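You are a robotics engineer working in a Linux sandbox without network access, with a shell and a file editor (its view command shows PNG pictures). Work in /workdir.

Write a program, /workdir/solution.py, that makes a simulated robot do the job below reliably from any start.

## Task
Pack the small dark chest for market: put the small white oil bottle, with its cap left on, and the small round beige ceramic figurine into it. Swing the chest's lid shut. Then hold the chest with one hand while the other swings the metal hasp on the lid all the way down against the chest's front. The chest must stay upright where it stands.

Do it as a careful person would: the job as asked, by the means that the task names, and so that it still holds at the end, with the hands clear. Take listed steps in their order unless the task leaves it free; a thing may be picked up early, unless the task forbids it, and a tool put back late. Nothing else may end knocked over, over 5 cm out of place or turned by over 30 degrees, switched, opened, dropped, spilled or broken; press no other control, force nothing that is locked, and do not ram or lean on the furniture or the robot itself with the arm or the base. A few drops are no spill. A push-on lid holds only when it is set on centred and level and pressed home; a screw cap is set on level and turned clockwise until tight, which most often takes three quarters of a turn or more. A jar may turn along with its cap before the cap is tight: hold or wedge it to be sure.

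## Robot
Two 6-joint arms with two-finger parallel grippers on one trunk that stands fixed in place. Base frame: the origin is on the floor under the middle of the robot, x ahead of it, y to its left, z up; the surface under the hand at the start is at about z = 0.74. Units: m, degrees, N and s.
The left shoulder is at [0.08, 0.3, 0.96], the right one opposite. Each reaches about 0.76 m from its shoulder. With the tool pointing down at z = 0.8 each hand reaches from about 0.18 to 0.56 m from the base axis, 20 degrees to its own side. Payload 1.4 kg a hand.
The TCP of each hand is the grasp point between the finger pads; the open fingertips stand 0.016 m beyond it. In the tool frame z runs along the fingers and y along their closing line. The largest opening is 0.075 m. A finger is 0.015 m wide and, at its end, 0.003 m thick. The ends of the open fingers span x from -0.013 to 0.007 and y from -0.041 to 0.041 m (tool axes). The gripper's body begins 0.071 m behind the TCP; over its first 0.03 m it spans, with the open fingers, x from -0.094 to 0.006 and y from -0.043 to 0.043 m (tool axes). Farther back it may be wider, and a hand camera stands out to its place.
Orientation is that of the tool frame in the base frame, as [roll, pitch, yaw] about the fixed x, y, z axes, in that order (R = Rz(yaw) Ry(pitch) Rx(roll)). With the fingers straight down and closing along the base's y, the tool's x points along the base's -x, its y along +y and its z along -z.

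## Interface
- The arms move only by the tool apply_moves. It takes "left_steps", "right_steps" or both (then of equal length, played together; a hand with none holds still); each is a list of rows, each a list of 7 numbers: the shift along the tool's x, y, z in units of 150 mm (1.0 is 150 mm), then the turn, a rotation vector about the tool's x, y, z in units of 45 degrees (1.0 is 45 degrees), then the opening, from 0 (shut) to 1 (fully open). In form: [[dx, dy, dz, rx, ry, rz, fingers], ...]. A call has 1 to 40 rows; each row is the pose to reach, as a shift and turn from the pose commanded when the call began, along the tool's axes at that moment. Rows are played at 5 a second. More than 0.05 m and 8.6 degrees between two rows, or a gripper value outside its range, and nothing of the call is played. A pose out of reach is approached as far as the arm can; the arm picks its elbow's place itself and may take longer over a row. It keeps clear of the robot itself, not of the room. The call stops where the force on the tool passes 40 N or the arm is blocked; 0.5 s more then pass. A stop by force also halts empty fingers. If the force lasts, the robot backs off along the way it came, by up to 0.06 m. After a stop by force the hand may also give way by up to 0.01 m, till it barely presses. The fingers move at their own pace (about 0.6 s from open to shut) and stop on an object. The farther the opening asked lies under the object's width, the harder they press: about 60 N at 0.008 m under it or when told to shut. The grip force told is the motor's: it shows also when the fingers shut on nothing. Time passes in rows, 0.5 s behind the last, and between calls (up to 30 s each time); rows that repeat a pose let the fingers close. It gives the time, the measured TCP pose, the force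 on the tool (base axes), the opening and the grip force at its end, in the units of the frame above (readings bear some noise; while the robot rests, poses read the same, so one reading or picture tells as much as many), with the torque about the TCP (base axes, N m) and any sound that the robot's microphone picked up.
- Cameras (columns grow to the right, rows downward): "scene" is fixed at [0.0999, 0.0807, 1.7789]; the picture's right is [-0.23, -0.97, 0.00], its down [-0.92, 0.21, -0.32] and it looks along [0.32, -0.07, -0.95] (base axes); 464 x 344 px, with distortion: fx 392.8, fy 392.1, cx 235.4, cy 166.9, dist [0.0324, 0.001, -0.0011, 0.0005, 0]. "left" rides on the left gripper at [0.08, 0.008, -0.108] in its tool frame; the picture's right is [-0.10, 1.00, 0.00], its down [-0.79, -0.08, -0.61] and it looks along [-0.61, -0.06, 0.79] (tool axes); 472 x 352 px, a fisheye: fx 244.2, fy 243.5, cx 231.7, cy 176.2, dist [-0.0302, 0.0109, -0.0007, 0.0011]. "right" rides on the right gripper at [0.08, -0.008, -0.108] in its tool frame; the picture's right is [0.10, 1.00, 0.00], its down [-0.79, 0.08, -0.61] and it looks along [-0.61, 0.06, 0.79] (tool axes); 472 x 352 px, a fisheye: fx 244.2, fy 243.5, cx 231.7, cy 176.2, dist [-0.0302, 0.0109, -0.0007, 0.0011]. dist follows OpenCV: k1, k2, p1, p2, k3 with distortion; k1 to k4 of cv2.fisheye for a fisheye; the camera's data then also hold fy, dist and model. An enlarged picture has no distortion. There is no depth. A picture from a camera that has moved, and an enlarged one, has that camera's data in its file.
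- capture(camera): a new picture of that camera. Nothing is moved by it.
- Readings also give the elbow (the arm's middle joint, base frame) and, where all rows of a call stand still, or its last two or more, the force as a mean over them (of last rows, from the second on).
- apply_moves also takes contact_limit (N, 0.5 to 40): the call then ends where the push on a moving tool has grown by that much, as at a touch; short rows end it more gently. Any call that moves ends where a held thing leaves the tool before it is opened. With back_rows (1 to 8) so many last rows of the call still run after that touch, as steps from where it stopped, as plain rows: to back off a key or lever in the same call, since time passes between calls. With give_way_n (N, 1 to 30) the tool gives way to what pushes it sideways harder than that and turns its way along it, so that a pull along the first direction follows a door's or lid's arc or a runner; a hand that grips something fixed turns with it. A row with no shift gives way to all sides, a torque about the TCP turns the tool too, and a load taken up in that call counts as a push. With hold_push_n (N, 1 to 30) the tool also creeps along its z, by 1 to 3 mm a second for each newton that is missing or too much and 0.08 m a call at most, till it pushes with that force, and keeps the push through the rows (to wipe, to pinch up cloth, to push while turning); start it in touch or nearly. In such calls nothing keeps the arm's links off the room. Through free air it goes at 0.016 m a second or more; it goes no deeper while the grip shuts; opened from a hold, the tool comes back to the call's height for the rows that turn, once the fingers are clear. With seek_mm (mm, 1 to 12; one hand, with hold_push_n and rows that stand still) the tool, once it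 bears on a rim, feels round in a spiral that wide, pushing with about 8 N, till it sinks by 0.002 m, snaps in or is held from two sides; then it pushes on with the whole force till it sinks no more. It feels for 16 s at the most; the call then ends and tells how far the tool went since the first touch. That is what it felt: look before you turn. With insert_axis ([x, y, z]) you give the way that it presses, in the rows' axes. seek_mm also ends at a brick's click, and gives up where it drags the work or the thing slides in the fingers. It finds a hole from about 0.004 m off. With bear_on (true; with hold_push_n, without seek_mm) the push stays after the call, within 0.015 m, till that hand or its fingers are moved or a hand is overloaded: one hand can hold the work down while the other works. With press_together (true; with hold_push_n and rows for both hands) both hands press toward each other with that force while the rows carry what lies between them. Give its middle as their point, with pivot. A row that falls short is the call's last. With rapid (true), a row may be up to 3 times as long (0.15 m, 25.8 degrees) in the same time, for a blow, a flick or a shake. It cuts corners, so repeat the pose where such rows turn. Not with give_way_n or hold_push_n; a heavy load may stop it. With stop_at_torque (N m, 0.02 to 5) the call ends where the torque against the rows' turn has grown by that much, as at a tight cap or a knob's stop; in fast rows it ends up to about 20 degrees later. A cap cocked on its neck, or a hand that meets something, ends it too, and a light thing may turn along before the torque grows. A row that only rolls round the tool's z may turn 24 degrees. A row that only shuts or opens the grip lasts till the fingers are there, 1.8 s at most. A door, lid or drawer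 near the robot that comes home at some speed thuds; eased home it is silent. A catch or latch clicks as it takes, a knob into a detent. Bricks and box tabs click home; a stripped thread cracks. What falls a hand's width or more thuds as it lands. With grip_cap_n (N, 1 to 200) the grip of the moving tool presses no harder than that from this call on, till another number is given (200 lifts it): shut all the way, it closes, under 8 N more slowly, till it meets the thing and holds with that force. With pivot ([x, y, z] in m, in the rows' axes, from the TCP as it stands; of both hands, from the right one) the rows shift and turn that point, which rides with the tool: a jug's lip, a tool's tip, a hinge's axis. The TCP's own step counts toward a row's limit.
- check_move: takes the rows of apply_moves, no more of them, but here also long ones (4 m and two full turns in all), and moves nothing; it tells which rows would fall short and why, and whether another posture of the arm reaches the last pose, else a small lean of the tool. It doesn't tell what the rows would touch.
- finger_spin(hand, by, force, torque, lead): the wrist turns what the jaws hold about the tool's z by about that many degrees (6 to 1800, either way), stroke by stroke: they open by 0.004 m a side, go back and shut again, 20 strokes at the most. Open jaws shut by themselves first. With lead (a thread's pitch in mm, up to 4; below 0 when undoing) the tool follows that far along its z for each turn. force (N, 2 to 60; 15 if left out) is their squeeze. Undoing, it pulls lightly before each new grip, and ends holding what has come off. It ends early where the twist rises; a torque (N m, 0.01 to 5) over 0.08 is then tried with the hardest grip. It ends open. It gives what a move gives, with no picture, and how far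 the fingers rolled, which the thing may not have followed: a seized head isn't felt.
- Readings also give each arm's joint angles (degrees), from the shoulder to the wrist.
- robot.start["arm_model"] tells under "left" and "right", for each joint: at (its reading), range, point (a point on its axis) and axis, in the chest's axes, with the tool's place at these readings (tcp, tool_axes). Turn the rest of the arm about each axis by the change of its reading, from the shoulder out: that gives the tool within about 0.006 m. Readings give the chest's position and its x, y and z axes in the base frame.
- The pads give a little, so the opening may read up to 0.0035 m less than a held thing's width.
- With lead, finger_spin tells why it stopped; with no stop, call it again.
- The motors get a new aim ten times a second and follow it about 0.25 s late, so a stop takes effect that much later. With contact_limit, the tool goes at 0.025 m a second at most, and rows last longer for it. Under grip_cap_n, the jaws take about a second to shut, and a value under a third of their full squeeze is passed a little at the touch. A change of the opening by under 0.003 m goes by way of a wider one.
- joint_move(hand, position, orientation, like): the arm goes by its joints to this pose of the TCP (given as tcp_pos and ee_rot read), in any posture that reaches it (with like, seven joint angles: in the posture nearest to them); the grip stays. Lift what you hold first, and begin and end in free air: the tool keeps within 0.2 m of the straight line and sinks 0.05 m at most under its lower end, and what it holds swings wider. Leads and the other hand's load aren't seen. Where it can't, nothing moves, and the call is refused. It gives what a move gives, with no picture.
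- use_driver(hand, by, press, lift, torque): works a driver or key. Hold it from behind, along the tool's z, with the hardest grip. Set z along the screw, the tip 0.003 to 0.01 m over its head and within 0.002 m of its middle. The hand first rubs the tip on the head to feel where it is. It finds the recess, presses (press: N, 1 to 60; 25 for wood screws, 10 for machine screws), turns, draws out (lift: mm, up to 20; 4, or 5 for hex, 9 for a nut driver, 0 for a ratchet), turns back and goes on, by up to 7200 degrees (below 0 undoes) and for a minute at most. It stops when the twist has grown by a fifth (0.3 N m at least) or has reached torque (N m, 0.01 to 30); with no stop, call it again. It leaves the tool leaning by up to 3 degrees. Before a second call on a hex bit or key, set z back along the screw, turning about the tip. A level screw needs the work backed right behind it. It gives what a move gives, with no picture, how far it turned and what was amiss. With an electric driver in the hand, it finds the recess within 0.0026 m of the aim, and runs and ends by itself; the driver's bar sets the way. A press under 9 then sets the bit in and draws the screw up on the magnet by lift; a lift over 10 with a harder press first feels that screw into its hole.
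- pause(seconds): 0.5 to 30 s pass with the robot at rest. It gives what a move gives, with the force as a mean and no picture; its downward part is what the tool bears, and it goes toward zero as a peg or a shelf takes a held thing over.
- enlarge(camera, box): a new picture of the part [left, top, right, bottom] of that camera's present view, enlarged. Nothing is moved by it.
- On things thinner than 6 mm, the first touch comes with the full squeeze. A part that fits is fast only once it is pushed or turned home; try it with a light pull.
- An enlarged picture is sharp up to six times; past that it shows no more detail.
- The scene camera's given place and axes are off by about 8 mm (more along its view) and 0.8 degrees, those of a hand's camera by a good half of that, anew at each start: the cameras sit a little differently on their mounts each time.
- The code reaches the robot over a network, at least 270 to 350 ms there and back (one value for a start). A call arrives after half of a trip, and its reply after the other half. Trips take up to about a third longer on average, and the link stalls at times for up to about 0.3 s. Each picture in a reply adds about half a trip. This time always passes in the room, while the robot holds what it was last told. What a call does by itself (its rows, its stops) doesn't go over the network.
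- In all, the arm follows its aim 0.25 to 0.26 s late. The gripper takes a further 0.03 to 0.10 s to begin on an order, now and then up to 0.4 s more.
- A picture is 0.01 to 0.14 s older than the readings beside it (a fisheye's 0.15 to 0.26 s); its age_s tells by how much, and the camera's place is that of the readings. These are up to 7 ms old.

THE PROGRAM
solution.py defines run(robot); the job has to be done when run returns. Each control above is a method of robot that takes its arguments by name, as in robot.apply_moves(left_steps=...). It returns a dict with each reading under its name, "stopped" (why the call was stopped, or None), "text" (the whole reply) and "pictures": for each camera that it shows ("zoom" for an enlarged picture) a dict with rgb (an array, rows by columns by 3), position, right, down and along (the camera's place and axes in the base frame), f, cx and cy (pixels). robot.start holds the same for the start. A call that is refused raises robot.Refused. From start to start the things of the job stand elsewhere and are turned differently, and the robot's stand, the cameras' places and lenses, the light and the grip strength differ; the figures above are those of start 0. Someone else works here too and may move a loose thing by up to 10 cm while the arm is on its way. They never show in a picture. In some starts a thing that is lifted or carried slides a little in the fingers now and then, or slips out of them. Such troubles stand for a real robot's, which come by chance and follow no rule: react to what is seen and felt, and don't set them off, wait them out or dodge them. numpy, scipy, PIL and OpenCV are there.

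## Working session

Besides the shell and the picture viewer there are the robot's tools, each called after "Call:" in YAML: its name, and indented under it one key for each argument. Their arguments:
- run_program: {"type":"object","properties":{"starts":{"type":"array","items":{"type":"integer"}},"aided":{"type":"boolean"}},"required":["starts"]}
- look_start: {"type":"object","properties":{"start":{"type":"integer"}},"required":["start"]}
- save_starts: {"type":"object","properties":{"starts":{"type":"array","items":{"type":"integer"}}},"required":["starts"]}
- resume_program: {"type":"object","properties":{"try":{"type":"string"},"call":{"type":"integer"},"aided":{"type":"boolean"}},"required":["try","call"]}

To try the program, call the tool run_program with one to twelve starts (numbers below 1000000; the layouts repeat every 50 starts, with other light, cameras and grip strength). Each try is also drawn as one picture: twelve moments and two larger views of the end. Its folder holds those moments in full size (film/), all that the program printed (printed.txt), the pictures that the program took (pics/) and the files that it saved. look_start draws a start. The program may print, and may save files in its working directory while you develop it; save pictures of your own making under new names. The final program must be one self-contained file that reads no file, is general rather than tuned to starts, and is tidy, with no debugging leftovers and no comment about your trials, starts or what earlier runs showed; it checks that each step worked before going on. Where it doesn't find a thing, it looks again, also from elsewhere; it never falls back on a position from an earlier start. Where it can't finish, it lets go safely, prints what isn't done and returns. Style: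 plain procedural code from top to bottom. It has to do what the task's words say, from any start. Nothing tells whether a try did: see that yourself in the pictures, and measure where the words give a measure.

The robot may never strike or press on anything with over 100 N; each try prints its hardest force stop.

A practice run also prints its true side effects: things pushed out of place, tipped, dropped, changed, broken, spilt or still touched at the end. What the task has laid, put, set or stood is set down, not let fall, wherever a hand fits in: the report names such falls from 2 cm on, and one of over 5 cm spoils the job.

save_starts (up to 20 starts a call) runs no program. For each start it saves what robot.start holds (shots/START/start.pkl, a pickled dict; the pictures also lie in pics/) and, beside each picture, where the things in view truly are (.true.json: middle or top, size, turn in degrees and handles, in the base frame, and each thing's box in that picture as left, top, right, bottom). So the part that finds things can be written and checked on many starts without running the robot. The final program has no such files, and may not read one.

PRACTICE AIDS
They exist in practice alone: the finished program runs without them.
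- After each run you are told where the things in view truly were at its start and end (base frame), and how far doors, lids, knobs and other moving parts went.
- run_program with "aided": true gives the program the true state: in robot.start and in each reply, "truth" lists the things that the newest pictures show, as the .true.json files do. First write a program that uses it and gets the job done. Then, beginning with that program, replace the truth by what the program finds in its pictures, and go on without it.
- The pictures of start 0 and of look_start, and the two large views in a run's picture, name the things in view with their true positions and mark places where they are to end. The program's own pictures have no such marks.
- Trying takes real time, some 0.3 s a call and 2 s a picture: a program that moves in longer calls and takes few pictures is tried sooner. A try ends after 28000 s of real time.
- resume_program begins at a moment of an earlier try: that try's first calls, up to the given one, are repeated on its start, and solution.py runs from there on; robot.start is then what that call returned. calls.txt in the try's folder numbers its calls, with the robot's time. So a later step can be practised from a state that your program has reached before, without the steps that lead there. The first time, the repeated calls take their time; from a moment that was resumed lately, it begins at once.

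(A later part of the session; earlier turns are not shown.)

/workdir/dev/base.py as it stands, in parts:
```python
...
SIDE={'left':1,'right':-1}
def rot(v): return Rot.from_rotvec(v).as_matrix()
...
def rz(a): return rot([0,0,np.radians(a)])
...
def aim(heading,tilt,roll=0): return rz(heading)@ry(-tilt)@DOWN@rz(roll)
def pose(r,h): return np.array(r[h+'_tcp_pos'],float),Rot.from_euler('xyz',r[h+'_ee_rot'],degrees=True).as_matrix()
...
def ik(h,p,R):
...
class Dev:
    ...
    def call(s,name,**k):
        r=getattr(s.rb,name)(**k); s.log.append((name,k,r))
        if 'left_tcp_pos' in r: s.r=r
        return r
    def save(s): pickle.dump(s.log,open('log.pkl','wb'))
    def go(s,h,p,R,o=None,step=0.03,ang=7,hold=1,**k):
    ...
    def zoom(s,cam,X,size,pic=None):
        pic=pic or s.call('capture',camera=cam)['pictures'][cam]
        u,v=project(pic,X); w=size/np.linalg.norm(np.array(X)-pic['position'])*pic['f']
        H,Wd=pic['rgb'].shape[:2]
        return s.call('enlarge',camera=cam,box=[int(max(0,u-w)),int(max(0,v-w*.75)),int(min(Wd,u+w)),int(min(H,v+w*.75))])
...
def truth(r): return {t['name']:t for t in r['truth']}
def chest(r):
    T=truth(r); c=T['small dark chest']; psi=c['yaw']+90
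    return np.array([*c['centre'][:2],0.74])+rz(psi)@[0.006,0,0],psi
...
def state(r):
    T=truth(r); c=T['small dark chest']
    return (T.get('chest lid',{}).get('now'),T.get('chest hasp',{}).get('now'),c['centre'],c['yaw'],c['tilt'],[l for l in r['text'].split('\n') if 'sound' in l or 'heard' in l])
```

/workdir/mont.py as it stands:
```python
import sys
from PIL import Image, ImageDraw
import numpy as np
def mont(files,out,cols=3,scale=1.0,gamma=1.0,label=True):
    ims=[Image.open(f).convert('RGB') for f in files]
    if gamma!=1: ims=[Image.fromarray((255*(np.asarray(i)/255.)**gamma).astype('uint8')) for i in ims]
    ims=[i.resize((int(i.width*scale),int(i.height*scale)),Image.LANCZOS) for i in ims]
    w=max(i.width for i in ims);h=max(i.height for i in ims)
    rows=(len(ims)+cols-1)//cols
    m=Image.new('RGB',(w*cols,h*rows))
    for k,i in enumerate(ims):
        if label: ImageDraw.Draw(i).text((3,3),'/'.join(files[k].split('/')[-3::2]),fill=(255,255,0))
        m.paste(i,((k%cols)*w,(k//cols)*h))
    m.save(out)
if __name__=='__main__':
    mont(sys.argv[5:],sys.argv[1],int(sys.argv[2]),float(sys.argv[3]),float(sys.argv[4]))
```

View /workdir/pics/a.png

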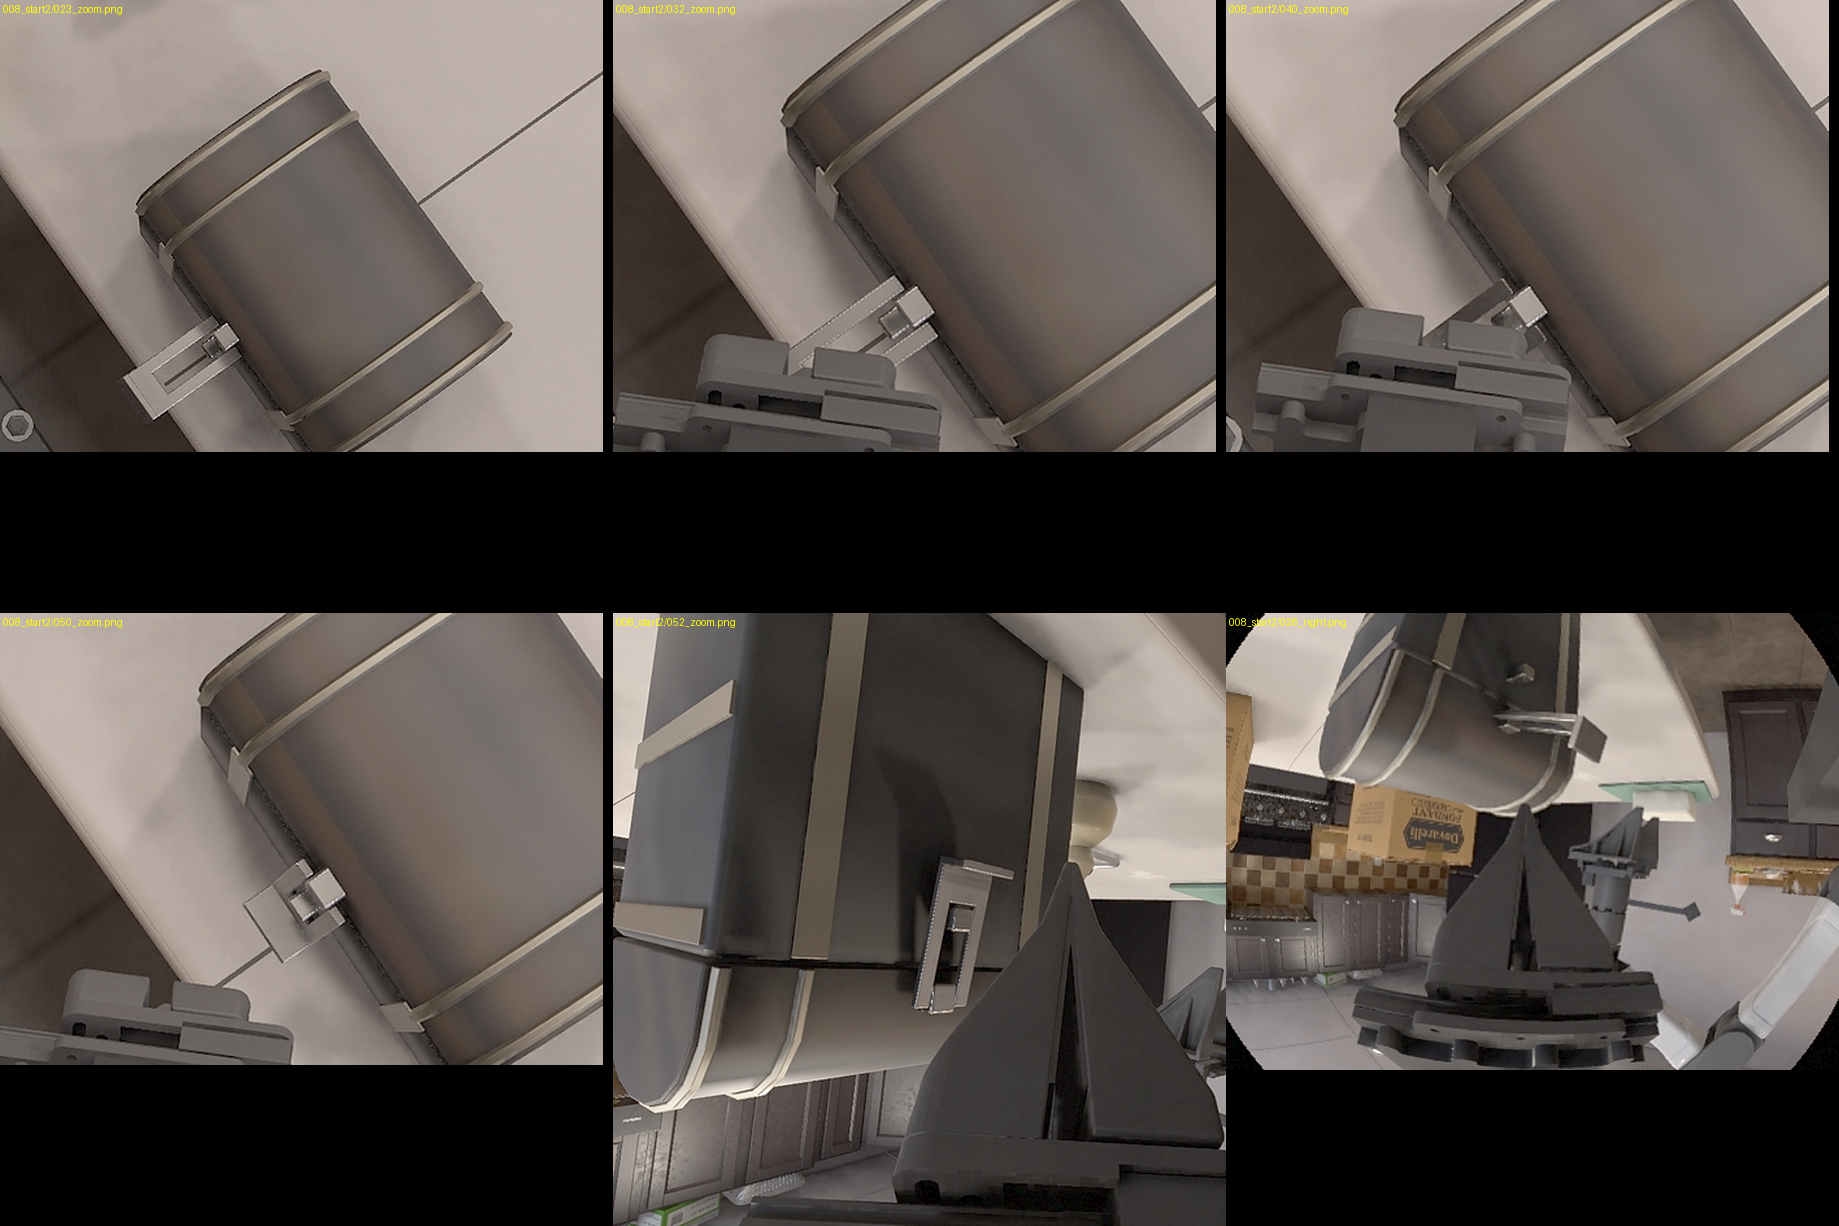

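```bash
cd /workdir; tail -8 runs/008_start2/calls.txt; cat > dev/x5.py <<'E'
def run(robot):
    D=Dev(robot); D.open['right']=0
    r=D.call('capture',camera='scene'); S=r['pictures']['scene']
    C,psi=chest(r); h='right'
    W=lambda X:C+rz(psi)@X
    try:
        R=aim(psi+35,50)
        tip=lambda X,R:W(X)-R@[-0.016,0,0.005]
        D.go(h,tip([-.10,0,.097],R),R)
        for u in np.arange(-.085,-.055,.004):
            r=D.go(h,tip([u,0,.097],R),R,step=0.004,hold=2)
            print('##',round(u,3),state(r),r[h+'_wrist_force'],((pose(r,h)[0]-D.cmd[h][0])*1000).round(1))
        D.zoom(h,C+[-0.05,0,0.12],0.06)
        D.go(h,tip([-.10,0,.097],R),R)
        C,psi=chest(D.call('capture',camera='scene'))
        RL=aim(psi-50,40)
        D.go('left',[0.4,0.2,0.98],aim(-30,40),o=0)
        D.go('left',W([0.005,0.01,.22]),RL)
        for z in (.19,.18,.17,.16):
            r=D.go('left',W([0.005,0.01,z]),RL,step=0.005,hold=2)
            print('## hold',z,state(r),r['left_wrist_force'],((pose(r,'left')[0]-D.cmd['left'][0])*1000).round(1))
        for u in np.arange(-.085,-.035,.004):
            r=D.go(h,tip([u,0,.097],R),R,step=0.004,hold=2)
            print('##',round(u,3),state(r),r[h+'_wrist_force'],((pose(r,h)[0]-D.cmd[h][0])*1000).round(1),r['left_wrist_force'])
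        D.zoom(h,C+[-0.05,0,0.12],0.06)
        D.go(h,tip([-.11,0,.097],R),R)
        D.zoom(h,C+[-0.05,0,0.12],0.06)
        print('##',state(D.r))
    finally: D.save()
E
cat dev/base.py dev/x5.py > solution.py
```

```text
34 60.4 s apply_moves
35 62.0 s apply_moves
36 63.6 s apply_moves
37 65.2 s apply_moves
38 66.5 s apply_moves
39 66.8 s enlarge
40 67.2 s capture
41 67.6 s enlarge
```

Call:
resume_program:
  try: "runs/008_start2"
  call: 38
  aided: true

```text
start 2: the program ran to its end; ended at 116 s after 38 calls; force stops 0; side effects: chest lid is still touched; picture: runs/009_start2/film.png
truly, at the start (base frame, m): cream hen figurine middle [0.466, 0.138, 0.777], turned 156.0 degrees; small dark chest middle [0.405, -0.05, 0.807], turned -90.0 degrees; small oil bottle middle [0.371, -0.22, 0.781], turned -90.0 degrees; chest lid middle [0.489, -0.05, 0.922], turned to 100.0 degrees (shut 0.0, open 100.0); chest hasp middle [0.511, -0.05, 1.0], turned to 120.0 degrees (shut 0.0, open 120.0); lid middle [0.371, -0.22, 0.818], turned -90.0 degrees; marker pen middle [0.569, -0.32, 0.749], turned -82.0 degrees; wire bow middle [0.648, 0.25, 0.75], turned -90.0 degrees; front end fondant slice middle [0.41, 0.685, 0.784], turned -90.0 degrees; second fondant slice middle [0.45, 0.685, 0.784], turned -90.0 degrees; third fondant slice middle [0.49, 0.685, 0.784], turned -90.0 degrees; rear end fondant slice middle [0.53, 0.685, 0.784], turned -90.0 degrees; green plastic board middle [0.49, 0.685, 0.746], turned -90.0 degrees
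truly, at the end (base frame, m): cream hen figurine middle [0.466, 0.138, 0.777], turned 156.0 degrees; small dark chest middle [0.423, -0.048, 0.807], turned -94.0 degrees; small oil bottle middle [0.371, -0.22, 0.781], turned -90.0 degrees; chest lid middle [0.429, -0.048, 0.896], turned to -0.0 degrees (shut 0.0, open 100.0); chest hasp middle [0.374, -0.045, 0.854], turned to -0.0 degrees (shut 0.0, open 120.0); lid middle [0.371, -0.22, 0.818], turned -90.0 degrees; marker pen middle [0.569, -0.32, 0.749], turned -82.0 degrees; wire bow middle [0.648, 0.25, 0.75], turned -90.0 degrees
truly, parts that move: chest lid turns from 0 (shut) to 100 (open) degrees: 100 at the start, -0 to 100 on the way, -0 at the end; chest hasp turns from 0 (shut) to 120 (open) degrees: 120 at the start, -0 to 120 on the way, -0 at the end; opened carton front flap turns from 0 (shut) to 150 (open) degrees: -0 at the start, -0 to -0 on the way, -0 at the end; opened carton left flap turns from 0 (shut) to 150 (open) degrees: -0 at the start, -0 to -0 on the way, -0 at the end
92.0, 0, []) [-3.2, -1.8, 1.4] [-5.5 -0.9  1.9] [0.6, -0.9, 5.3]
27 right to [ 0.348 -0.057  0.828] err mm [-5.5 -0.4  2.5] deg [ 0.3 -0.5 -0.3] F [-2.2, -1.2, 1.1] q [43.6, 10.1, 0.0, 147.0, -27.2, 98.4, 7.0] ik [ 42.7  11.4   0.  145.7 -26.7  97.4   6.3] None
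## -0.061 (-0.0, -0.0, [0.416, -0.052, 0.807], -92.0, 0, []) [-2.2, -1.2, 1.1] [-5.5 -0.4  2.5] [1.2, -0.6, 5.6]
28 right to [ 0.352 -0.057  0.828] err mm [-7.3 -0.9  0.4] deg [ 0.1 -0.2 -0.3] F [-3.2, -1.5, 1.7] q [43.1, 10.7, 0.0, 146.6, -27.0, 97.9, 6.7] ik [ 42.1  11.9   0.  145.  -26.6  97.    5.9] None
## -0.057 (-0.0, -0.0, [0.416, -0.052, 0.807], -92.0, 0, []) [-3.2, -1.5, 1.7] [-7.3 -0.9  0.4] [1.4, 0.5, 5.7]
29 right to [ 0.356 -0.057  0.828] err mm [-10.9  -0.3  -0.5] deg [-0.   0.6  0.4] F [-7.1, -2.8, 3.9] q [42.7, 11.0, 0.0, 146.0, -26.1, 96.9, 6.3] ik [ 41.6  12.4   0.  144.4 -26.5  96.5   5.5] None
## -0.053 (-0.0, -0.0, [0.416, -0.052, 0.807], -92.0, 0, []) [-7.1, -2.8, 3.9] [-10.9  -0.3  -0.5] [1.8, -0.7, 5.4]
30 right to [ 0.36  -0.057  0.828] err mm [-14.1   0.7  -1. ] deg [0.1 1.  0.8] F [-7.5, -3.6, 2.2] q [42.4, 11.3, 0.0, 145.5, -25.7, 96.0, 6.1] ik [ 41.   12.9   0.  143.7 -26.3  96.1   5.2] None
## -0.049 (-0.0, -0.0, [0.417, -0.052, 0.807], -92.0, 0, []) [-7.5, -3.6, 2.2] [-14.1   0.7  -1. ] [1.2, -0.4, 6.0]
31 right to [ 0.364 -0.057  0.828] err mm [-16.3   2.6  -1.5] deg [0.4 1.3 1.3] F [-8.4, -1.9, 3.6] q [42.0, 11.8, 0.0, 144.9, -25.6, 95.2, 5.8] ik [ 40.5  13.4   0.  143.  -26.2  95.7   4.8] None
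## -0.045 (-0.0, -0.0, [0.419, -0.05, 0.807], -93.0, 0, []) [-8.4, -1.9, 3.6] [-16.3   2.6  -1.5] [1.3, -0.3, 3.3]
32 right to [ 0.368 -0.057  0.828] err mm [-17.4   4.7  -1.8] deg [0.6 1.5 1.8] F [-8.1, -2.8, 4.7] q [41.6, 12.4, 0.0, 144.1, -25.5, 94.2, 5.5] ik [ 40.   13.9   0.  142.3 -26.   95.3   4.5] None
## -0.041 (-0.0, -0.0, [0.421, -0.049, 0.807], -93.0, 0, []) [-8.1, -2.8, 4.7] [-17.4   4.7  -1.8] [2.0, 0.5, 4.3]
33 right to [ 0.372 -0.058  0.828] err mm [-19.3   6.   -2. ] deg [0.9 1.9 2.3] F [-9.4, -3.2, 3.1] q [41.1, 12.8, 0.0, 143.5, -25.3, 93.2, 5.2] ik [ 39.4  14.5   0.  141.6 -25.9  94.9   4.1] None
## -0.037 (-0.0, -0.0, [0.424, -0.048, 0.807], -94.0, 0, []) [-9.4, -3.2, 3.1] [-19.3   6.   -2. ] [2.1, 0.2, 4.2]
36 right to [ 0.299 -0.055  0.828] err mm [ 2.6 -1.8 -1.6] deg [-0.5  0.2  0. ] F [3.8, 1.1, -1.5] q [50.1, 5.8, 0.0, 152.6, -26.7, 103.1, 11.0] ik [ 50.7   5.4   0.  152.9 -26.9 103.5  11.6] None
## (-0.0, -0.0, [0.424, -0.048, 0.807], -94.0, 0, [])
```

```bash
cd /workdir; grep '##' runs/009_start2/printed.txt | head -18 | cut -c1-150; ls runs/009_start2/pics/*zoom.png; python3 mont.py pics/a.png 3 1 0.6 $(ls runs/009_start2/pics/*zoom.png | tail -3)
```

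```text
## -0.085 (-0.0, 9.2, [0.415, -0.051, 0.807], -92.0, 0, []) [-3.0, -1.2, 1.7] [-6.7 -2.3 -0.7]
## -0.081 (-0.0, 9.2, [0.415, -0.051, 0.807], -92.0, 0, []) [-2.4, -1.7, 0.0] [-6.3 -1.5 -0.4]
## -0.077 (-0.0, 9.2, [0.415, -0.051, 0.807], -92.0, 0, []) [-2.6, -1.1, 1.5] [-6.4 -0.9 -0.1]
## -0.073 (-0.0, 9.2, [0.415, -0.051, 0.807], -92.0, 0, []) [-2.6, -0.8, 2.0] [-7.3 -2.1 -0.8]
## -0.069 (-0.0, 9.2, [0.415, -0.051, 0.807], -92.0, 0, []) [-2.5, -1.5, 1.0] [-6.5 -2.6 -1.2]
## -0.065 (-0.0, 7.1, [0.415, -0.051, 0.807], -92.0, 0, []) [-2.8, -0.7, 0.4] [-6.7 -1.6 -0.3]
## -0.061 (-0.0, 2.6, [0.415, -0.051, 0.807], -92.0, 0, []) [-2.1, -1.3, 0.1] [-7.2 -0.8  0.5]
## -0.057 (-0.0, -0.0, [0.415, -0.051, 0.807], -92.0, 0, []) [-4.4, -4.1, 1.7] [-8.4 -0.7 -0.2]
## hold 0.19 (-0.0, -0.0, [0.416, -0.052, 0.807], -92.0, 0, []) [-0.2, -0.7, 4.4] [ 5.2 -4.4 18.5]
## hold 0.18 (-0.0, -0.0, [0.416, -0.052, 0.807], -92.0, 0, []) [0.8, -1.2, 4.9] [11.3 -9.4 26.6]
## hold 0.17 (-0.0, -0.0, [0.416, -0.052, 0.807], -92.0, 0, []) [1.1, -0.4, 5.4] [ 16.5 -13.4  34.4]
## hold 0.16 (-0.0, -0.0, [0.416, -0.052, 0.807], -92.0, 0, []) [1.0, -0.4, 4.3] [ 22.7 -14.9  39.8]
## -0.085 (-0.0, -0.0, [0.416, -0.052, 0.807], -92.0, 0, []) [-3.7, -2.1, 0.1] [-6.6 -1.7 -1. ] [1.9, -0.1, 5.5]
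## -0.081 (-0.0, -0.0, [0.416, -0.052, 0.807], -92.0, 0, []) [-2.9, -0.8, 2.4] [-6.2 -1.6 -0.5] [1.4, 0.0, 5.8]
## -0.077 (-0.0, -0.0, [0.416, -0.052, 0.807], -92.0, 0, []) [-2.8, -1.6, 0.9] [-6.  -0.7  0.9] [1.8, 0.5, 6.0]
## -0.073 (-0.0, -0.0, [0.416, -0.052, 0.807], -92.0, 0, []) [-1.8, -0.6, 1.4] [-5.2 -1.   1.2] [1.2, -1.1, 5.3]
## -0.069 (-0.0, -0.0, [0.416, -0.052, 0.807], -92.0, 0, []) [-2.0, -1.4, 0.9] [-5.6 -1.   2. ] [0.7, -0.5, 5.4]
## -0.065 (-0.0, -0.0, [0.416, -0.052, 0.807], -92.0, 0, []) [-3.2, -1.8, 1.4] [-5.5 -0.9  1.9] [0.6, -0.9, 5.3]
runs/009_start2/pics/064_zoom.png
runs/009_start2/pics/092_zoom.png
runs/009_start2/pics/096_zoom.png
```

View /workdir/pics/a.png

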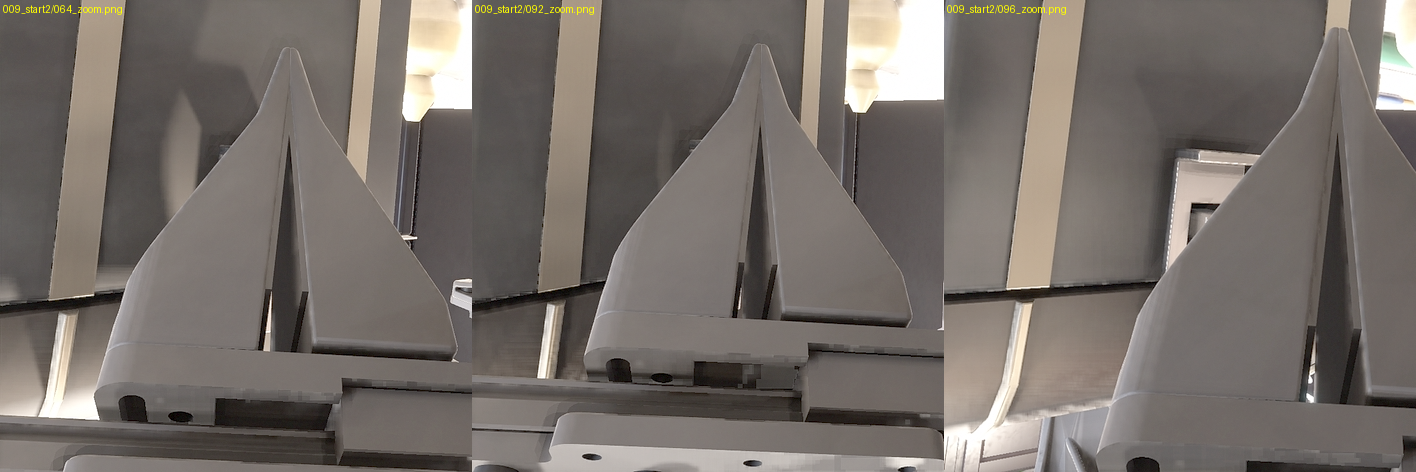

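```bash
cd /workdir; cat > dev/x6.py <<'E'
def run(robot):
    D=Dev(robot); T=truth(robot.start); S=robot.start['pictures']['scene']
    C,psi=chest(robot.start)
    W=lambda X:C+rz(psi)@X
    rng=np.random.default_rng(1)
    try:
        for h in SIDE:
            s=SIDE[h]
            D.go(h,[0.22,0.52*s,0.95],aim(45*s,20))
        D.zoom('scene',C+[0.02,0,0.1],0.2,S)
        D.zoom('scene',T['small oil bottle']['centre'],0.1,S)
        D.zoom('scene',T['cream hen figurine']['centre'],0.1,S)
        for h in SIDE:
            s=SIDE[h]
            D.go(h,[0.36,0.3*s,0.98],aim(0,35))
            for hd,t,dist,z,ro in ((60,30,.16,.22,0),(45,50,.17,.2,0),(30,30,.13,.23,0),(15,60,.14,.22,0),(0,35,.12,.22,0),(0,35,.08,.22,0),(0,35,.04,.22,0),(0,45,.10,.22,0),(0,75,.13,.25,0),(30,80,.15,.25,0),(30,45,.15,.15,0),(60,45,.15,.17,0),(60,70,.17,.22,0),(65,70,.17,.22,40),(65,70,.17,.22,-40),(60,30,.16,.22,0)):
                R=aim(psi-s*hd,t,ro); p=W(rz(-s*hd)@[-dist,0,z])
                q=ik(h,p,R)
                if q is None or q[3]<25 or q[3]>170 or abs(q[4])>85 or abs(q[5]-90)>85 or abs(q[6])>115: continue
                D.go(h,p,R,hold=2)
                D.call('capture',camera=h)
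            D.go(h,[0.36,0.3*s,0.98],aim(0,35))
            for n in (['small oil bottle'] if s<0 else ['cream hen figurine']):
                O=np.array(T[n]['centre']); hd=np.degrees(np.arctan2(O[1]-.3*s,O[0]-.06))
                for t,z,b in ((35,.92,.05),(35,.88,.03),(35,.85,.01)):
                    D.go(h,np.array([O[0],O[1],z])-rz(hd)@[b,0,0],aim(hd,t),hold=2)
                    D.zoom(h,O,0.07)
                D.go(h,np.array([O[0],O[1],.95])-rz(hd)@[b,0,0],aim(hd,40))
            D.go(h,[0.22,0.52*s,0.95],aim(45*s,20))
    finally: D.save()
E
cat dev/base.py dev/x6.py > solution.py; sed -i 's/^        print(len(s.log)-1,h,.to./        if 0: print(len(s.log)-1,h,"to"/' solution.py
```

```text
(no output)
```

Call:
run_program:
  starts: [7,11,13,39]
  aided: true

```text
start 7: the program ran to its end; ended at 137 s after 95 calls; force stops 0; side effects: none; picture: runs/010_start7/film.png
truly, at the start (base frame, m): cream hen figurine middle [0.448, 0.166, 0.777], turned -45.0 degrees; small dark chest middle [0.442, -0.05, 0.807], turned -90.0 degrees; small oil bottle middle [0.408, -0.22, 0.781], turned -90.0 degrees; chest lid middle [0.526, -0.05, 0.922], turned to 100.0 degrees (shut 0.0, open 100.0); chest hasp middle [0.548, -0.05, 1.0], turned to 120.0 degrees (shut 0.0, open 120.0); lid middle [0.408, -0.22, 0.818], turned -90.0 degrees; marker pen middle [0.606, -0.32, 0.749], turned -82.0 degrees; wire bow middle [0.698, 0.25, 0.75], turned -90.0 degrees; front end fondant slice middle [0.46, 0.685, 0.784], turned -90.0 degrees; second fondant slice middle [0.5, 0.685, 0.784], turned -90.0 degrees; third fondant slice middle [0.54, 0.685, 0.784], turned -90.0 degrees; green plastic board middle [0.54, 0.685, 0.746], turned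 -90.0 degrees; rear end fondant slice middle [0.58, 0.685, 0.784], turned -90.0 degrees
truly, at the end (base frame, m): cream hen figurine middle [0.448, 0.166, 0.777], turned -45.0 degrees; small dark chest middle [0.442, -0.05, 0.807], turned -90.0 degrees; small oil bottle middle [0.408, -0.22, 0.781], turned -90.0 degrees; chest lid middle [0.526, -0.05, 0.922], turned to 100.0 degrees (shut 0.0, open 100.0); chest hasp middle [0.548, -0.05, 1.0], turned to 120.0 degrees (shut 0.0, open 120.0); front end fondant slice middle [0.46, 0.685, 0.784], turned -90.0 degrees; lid middle [0.408, -0.22, 0.818], turned -90.0 degrees; second fondant slice middle [0.5, 0.685, 0.784], turned -90.0 degrees; third fondant slice middle [0.54, 0.685, 0.784], turned -90.0 degrees; green plastic board middle [0.54, 0.685, 0.746], turned -90.0 degrees; rear end fondant slice middle [0.58, 0.685, 0.784], turned -90.0 degrees; kitchen scale middle [0.49, -0.785, 0.749], turned -90.0 degrees
truly, parts that move: chest lid turns from 0 (shut) to 100 (open) degrees: 100 at the start, 100 to 100 on the way, 100 at the end; chest hasp turns from 0 (shut) to 120 (open) degrees: 120 at the start, 120 to 120 on the way, 120 at the end; kitchen scale tare button slides from 0 (shut) to 2 (open) mm: -0 at the start, -0 to -0 on the way, -0 at the end

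start 11: the program ran to its end; ended at 143 s after 95 calls; force stops 0; side effects: none; picture: runs/010_start11/film.png
truly, at the start (base frame, m): cream hen figurine middle [0.489, 0.253, 0.777], turned -82.0 degrees; small dark chest middle [0.432, 0.05, 0.807], turned -90.0 degrees; small oil bottle middle [0.398, -0.12, 0.781], turned -90.0 degrees; chest lid middle [0.516, 0.05, 0.922], turned to 100.0 degrees (shut 0.0, open 100.0); chest hasp middle [0.538, 0.05, 1.0], turned to 120.0 degrees (shut 0.0, open 120.0); lid middle [0.398, -0.12, 0.818], turned -90.0 degrees; marker pen middle [0.596, -0.22, 0.749], turned -82.0 degrees; wire bow middle [0.648, 0.35, 0.75], turned -90.0 degrees; kitchen scale middle [0.44, -0.685, 0.749], turned -90.0 degrees; top wax paper sheet middle [0.714, -0.543, 0.741]; middle wax paper sheet middle [0.713, -0.545, 0.741]; bottom wax paper sheet middle [0.712, -0.547, 0.74]
truly, at the end (base frame, m): cream hen figurine middle [0.489, 0.253, 0.777], turned -82.0 degrees; small dark chest middle [0.432, 0.05, 0.807], turned -90.0 degrees; small oil bottle middle [0.398, -0.12, 0.781], turned -90.0 degrees; chest lid middle [0.516, 0.05, 0.922], turned to 100.0 degrees (shut 0.0, open 100.0); chest hasp middle [0.538, 0.05, 1.0], turned to 120.0 degrees (shut 0.0, open 120.0); kitchen scale middle [0.44, -0.685, 0.749], turned -90.0 degrees; green plastic board middle [0.49, 0.785, 0.746], turned -90.0 degrees; lid middle [0.398, -0.12, 0.818], turned -90.0 degrees
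truly, parts that move: chest lid turns from 0 (shut) to 100 (open) degrees: 100 at the start, 100 to 100 on the way, 100 at the end; chest hasp turns from 0 (shut) to 120 (open) degrees: 120 at the start, 120 to 120 on the way, 120 at the end; kitchen scale tare button slides from 0 (shut) to 2 (open) mm: -0 at the start, -0 to -0 on the way, -0 at the end

start 13: the program ran to its end; ended at 141 s after 93 calls; force stops 0; side effects: none; picture: runs/010_start13/film.png
truly, at the start (base frame, m): cream hen figurine middle [0.373, 0.256, 0.777], turned -15.0 degrees; small dark chest middle [0.549, 0.05, 0.807], turned -90.0 degrees; small oil bottle middle [0.515, -0.12, 0.781], turned -90.0 degrees; chest lid middle [0.633, 0.05, 0.922], turned to 100.0 degrees (shut 0.0, open 100.0); chest hasp middle [0.655, 0.05, 1.0], turned to 120.0 degrees (shut 0.0, open 120.0); lid middle [0.515, -0.12, 0.818], turned -90.0 degrees; wire bow middle [0.648, 0.35, 0.75], turned -90.0 degrees; marker pen middle [0.713, -0.22, 0.749], turned -82.0 degrees; kitchen scale middle [0.44, -0.685, 0.749], turned -90.0 degrees; top wax paper sheet middle [0.714, -0.543, 0.741]; middle wax paper sheet middle [0.713, -0.545, 0.741]; bottom wax paper sheet middle [0.712, -0.547, 0.74]
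truly, at the end (base frame, m): cream hen figurine middle [0.444, 0.242, 0.777], turned -14.0 degrees; small dark chest middle [0.549, 0.05, 0.807], turned -90.0 degrees; small oil bottle middle [0.515, -0.12, 0.781], turned -90.0 degrees; chest lid middle [0.633, 0.05, 0.922], turned to 100.0 degrees (shut 0.0, open 100.0); chest hasp middle [0.655, 0.05, 1.0], turned to 120.0 degrees (shut 0.0, open 120.0); kitchen scale tare button middle [0.364, -0.74, 0.759], slid to -0.0 (shut 0.0, open 0.002); kitchen scale middle [0.44, -0.685, 0.749], turned -90.0 degrees; front end fondant slice middle [0.41, 0.785, 0.784], turned -90.0 degrees; second fondant slice middle [0.45, 0.785, 0.784], turned -90.0 degrees; third fondant slice middle [0.49, 0.785, 0.784], turned -90.0 degrees; green plastic board middle [0.49, 0.785, 0.746], turned -90.0 degrees; rear end fondant slice middle [0.53, 0.785, 0.784], turned -90.0 degrees
truly, parts that move: chest lid turns from 0 (shut) to 100 (open) degrees: 100 at the start, 100 to 100 on the way, 100 at the end; chest hasp turns from 0 (shut) to 120 (open) degrees: 120 at the start, 120 to 120 on the way, 120 at the end; kitchen scale tare button slides from 0 (shut) to 2 (open) mm: -0 at the start, -0 to -0 on the way, -0 at the end; opened carton front flap turns from 0 (shut) to 150 (open) degrees: -0 at the start, -0 to -0 on the way, -0 at the end; opened carton left flap turns from 0 (shut) to 150 (open) degrees: -0 at the start, -0 to -0 on the way, -0 at the end

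start 39: the program ran to its end; ended at 133 s after 95 calls; force stops 0; side effects: none; picture: runs/010_start39/film.png
truly, at the start (base frame, m): cream hen figurine middle [0.448, 0.245, 0.777], turned 124.0 degrees; small dark chest middle [0.528, 0.05, 0.807], turned -90.0 degrees; small oil bottle middle [0.494, -0.12, 0.781], turned -90.0 degrees; chest lid middle [0.612, 0.05, 0.922], turned to 100.0 degrees (shut 0.0, open 100.0); chest hasp middle [0.634, 0.05, 1.0], turned to 120.0 degrees (shut 0.0, open 120.0); lid middle [0.494, -0.12, 0.818], turned -90.0 degrees; wire bow middle [0.648, 0.35, 0.75], turned -90.0 degrees; marker pen middle [0.692, -0.22, 0.749], turned -82.0 degrees; kitchen scale middle [0.44, -0.685, 0.749], turned -90.0 degrees; top wax paper sheet middle [0.714, -0.543, 0.741]; middle wax paper sheet middle [0.713, -0.545, 0.741]; bottom wax paper sheet middle [0.712, -0.547, 0.74]
truly, at the end (base frame, m): cream hen figurine middle [0.448, 0.245, 0.777], turned 124.0 degrees; small dark chest middle [0.528, 0.05, 0.807], turned -90.0 degrees; small oil bottle middle [0.494, -0.12, 0.781], turned -90.0 degrees; chest lid middle [0.612, 0.05, 0.922], turned to 100.0 degrees (shut 0.0, open 100.0); chest hasp middle [0.634, 0.05, 1.0], turned to 120.0 degrees (shut 0.0, open 120.0); kitchen scale tare button middle [0.364, -0.74, 0.759], slid to -0.0 (shut 0.0, open 0.002); kitchen scale middle [0.44, -0.685, 0.749], turned -90.0 degrees; green plastic board middle [0.49, 0.785, 0.746], turned -90.0 degrees
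truly, parts that move: chest lid turns from 0 (shut) to 100 (open) degrees: 100 at the start, 100 to 100 on the way, 100 at the end; chest hasp turns from 0 (shut) to 120 (open) degrees: 120 at the start, 120 to 120 on the way, 120 at the end; kitchen scale tare button slides from 0 (shut) to 2 (open) mm: -0 at the start, -0 to -0 on the way, -0 at the end; opened carton front flap turns from 0 (shut) to 150 (open) degrees: -0 at the start, -0 to -0 on the way, -0 at the end; opened carton left flap turns from 0 (shut) to 150 (open) degrees: -0 at the start, -0 to -0 on the way, -0 at the end
```

```bash
cd /workdir; python3 mont.py pics/a.png 6 0.65 0.7 $(ls runs/010_start7/pics/*left.png | head -17) runs/010_start7/pics/000_right.png $(ls runs/010_start7/pics/*zoom.png); cat > g5.py <<'E'
import sys,glob; sys.path.insert(0,'dev')
from base import *
np.set_printoptions(suppress=True,linewidth=150)
for f in sorted(glob.glob('runs/010*/log.pkl')):
    log=pickle.load(open(f,'rb'))
    cmd={h:pose(log[0][2],h) for h in SIDE}; dat={h:[] for h in SIDE}
    for n,k,r in log:
        if n!='apply_moves': continue
        for h in SIDE:
            if h+'_steps' not in k: continue
            p,R=cmd[h]; rows=np.array(k[h+'_steps'])
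            P=[(p+R@w[:3]*.15,R@rot(w[3:6]*np.pi/4)) for w in rows]
            Q=[ik(h,*x) for x in [cmd[h]]+P]; cmd[h]=P[-1]
            if any(q is None for q in Q): continue
            Q=np.array(Q); st=np.zeros(7)
            for d in np.diff(Q,axis=0): st=np.clip(st+d/.45,-1,1)
            qm=ik(h,*pose(r,h))
            if qm is not None: dat[h].append((qm-Q[-1],st,Q[-1]))
    for h in SIDE:
        E,S,Q=map(np.array,zip(*dat[h])); o=[]
        for j in(0,1,3,4,5,6):
            m=abs(S[:,j])>.99
            A=np.c_[-S[m,j],np.ones(m.sum())]; c=np.linalg.lstsq(A,E[m,j],rcond=None)[0]
            o.append('%5.2f%+5.2f(%4.2f)'%(*c,(E[m,j]-A@c).std()))
        print(f[9:16],h[0],*o)
E
python3 g5.py
```

```text
start11 l  0.13-0.01(0.26)  0.28-0.05(0.18)  0.41+0.07(0.23)  0.41+0.05(0.28)  0.29+0.03(0.31)  0.25+0.07(0.23)
start11 r  0.23-0.02(0.13)  0.52-0.09(0.17)  0.54+0.12(0.19)  0.39-0.07(0.20)  0.37+0.02(0.18)  0.28+0.02(0.18)
start13 l  0.13-0.01(0.18)  0.56-0.04(0.26)  0.56+0.19(0.27)  0.40-0.12(0.30)  0.32-0.01(0.16)  0.22+0.02(0.20)
start13 r  0.15-0.03(0.11)  0.60+0.06(0.34)  0.48-0.03(0.35)  0.38+0.05(0.32)  0.30-0.00(0.17)  0.29+0.04(0.25)
start39 l  0.17+0.02(0.14)  0.54+0.03(0.18)  0.47-0.05(0.31)  0.40+0.20(0.38)  0.31-0.01(0.23)  0.24+0.00(0.22)
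start39 r  0.16-0.03(0.15)  0.60+0.14(0.38)  0.41-0.15(0.75)  0.22+0.06(0.45)  0.30+0.05(0.16)  0.23-0.02(0.18)
start7/ l  0.18-0.00(0.17)  0.47-0.16(0.35)  0.44+0.23(0.32)  0.33-0.03(0.35)  0.35-0.06(0.17)  0.32+0.01(0.15)
start7/ r  0.22-0.05(0.19)  0.40+0.08(0.37)  0.51+0.04(0.39)  0.47-0.04(0.34)  0.31+0.01(0.17)  0.34+0.00(0.26)
```

View /workdir/pics/a.png

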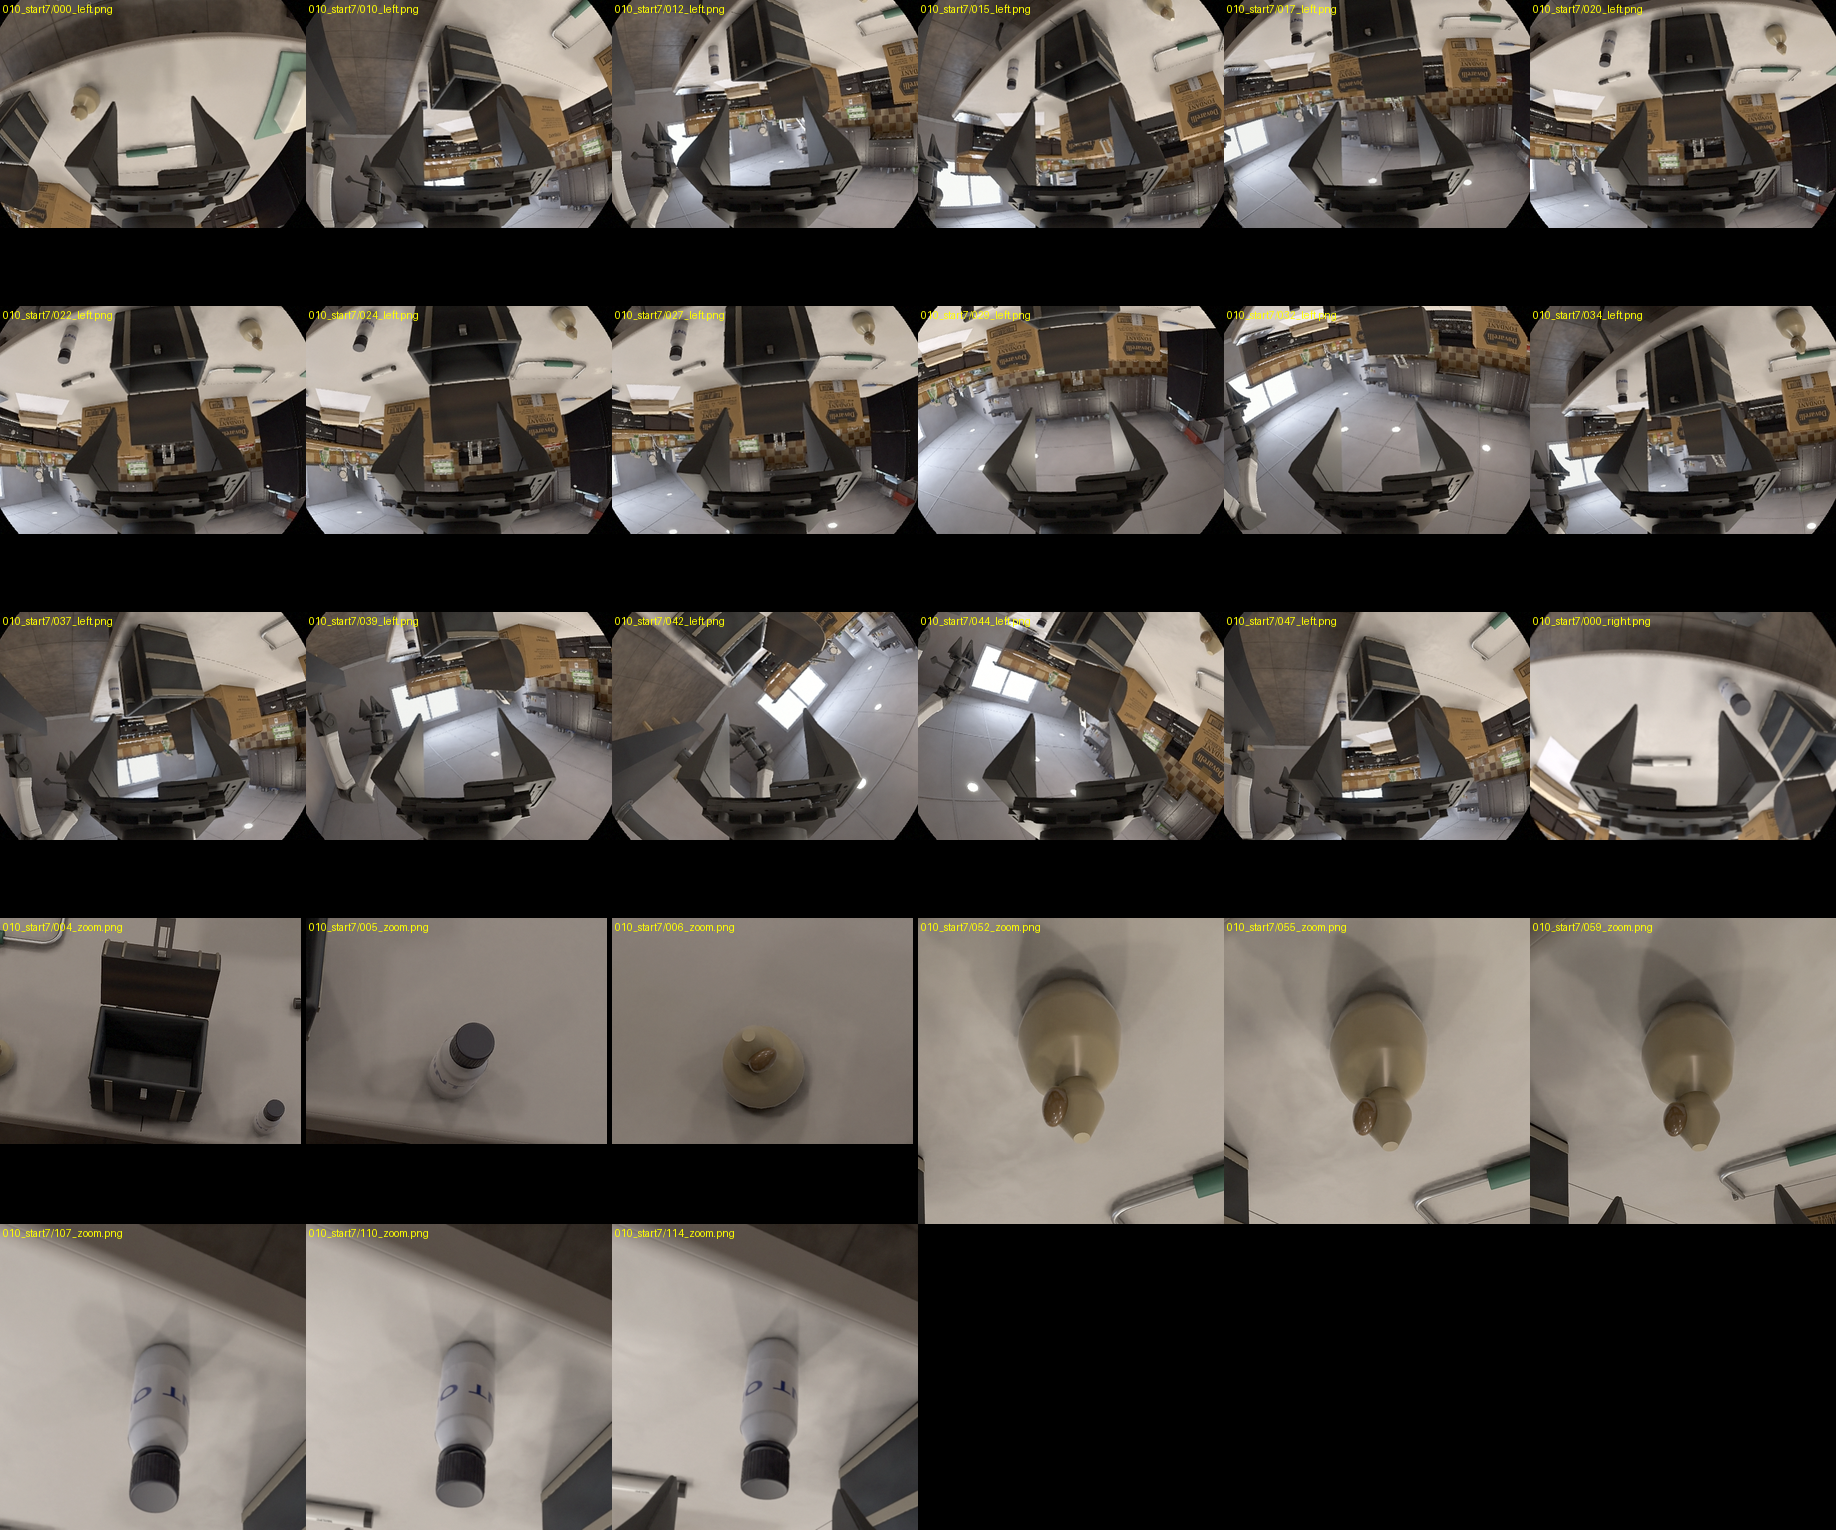

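```bash
cd /workdir; cat > g6.py <<'E'
import sys,glob; sys.path.insert(0,'dev')
from base import *
rows=[]
for f in sorted(glob.glob('runs/010*/log.pkl')):
    log=pickle.load(open(f,'rb'))
    Z=[r['pictures']['zoom'] for n,k,r in log if n=='enlarge']
    row=[]
    for p in (log[0][2]['pictures']['scene'],Z[1],Z[2],Z[4],Z[7]):
        L=np.log(cv2.GaussianBlur(p['rgb'].astype('f'),(0,0),1.)+10)
        y=(L[...,0]+L[...,1])/2-L[...,2]; y-=np.median(y[L.mean(2)>np.percentile(L.mean(2),50)])
        a=cv2.resize(p['rgb'],(190,170),interpolation=cv2.INTER_AREA); b=cv2.resize(np.clip(128+y*700,0,255).astype('uint8'),(190,170),interpolation=cv2.INTER_AREA)
        row+=[a,np.dstack([b]*3)]
    rows.append(np.hstack(row))
cv2.imwrite('pics/a.png',np.vstack(rows)[...,::-1])
E
python3 g6.py
```

```text
(no output)
```

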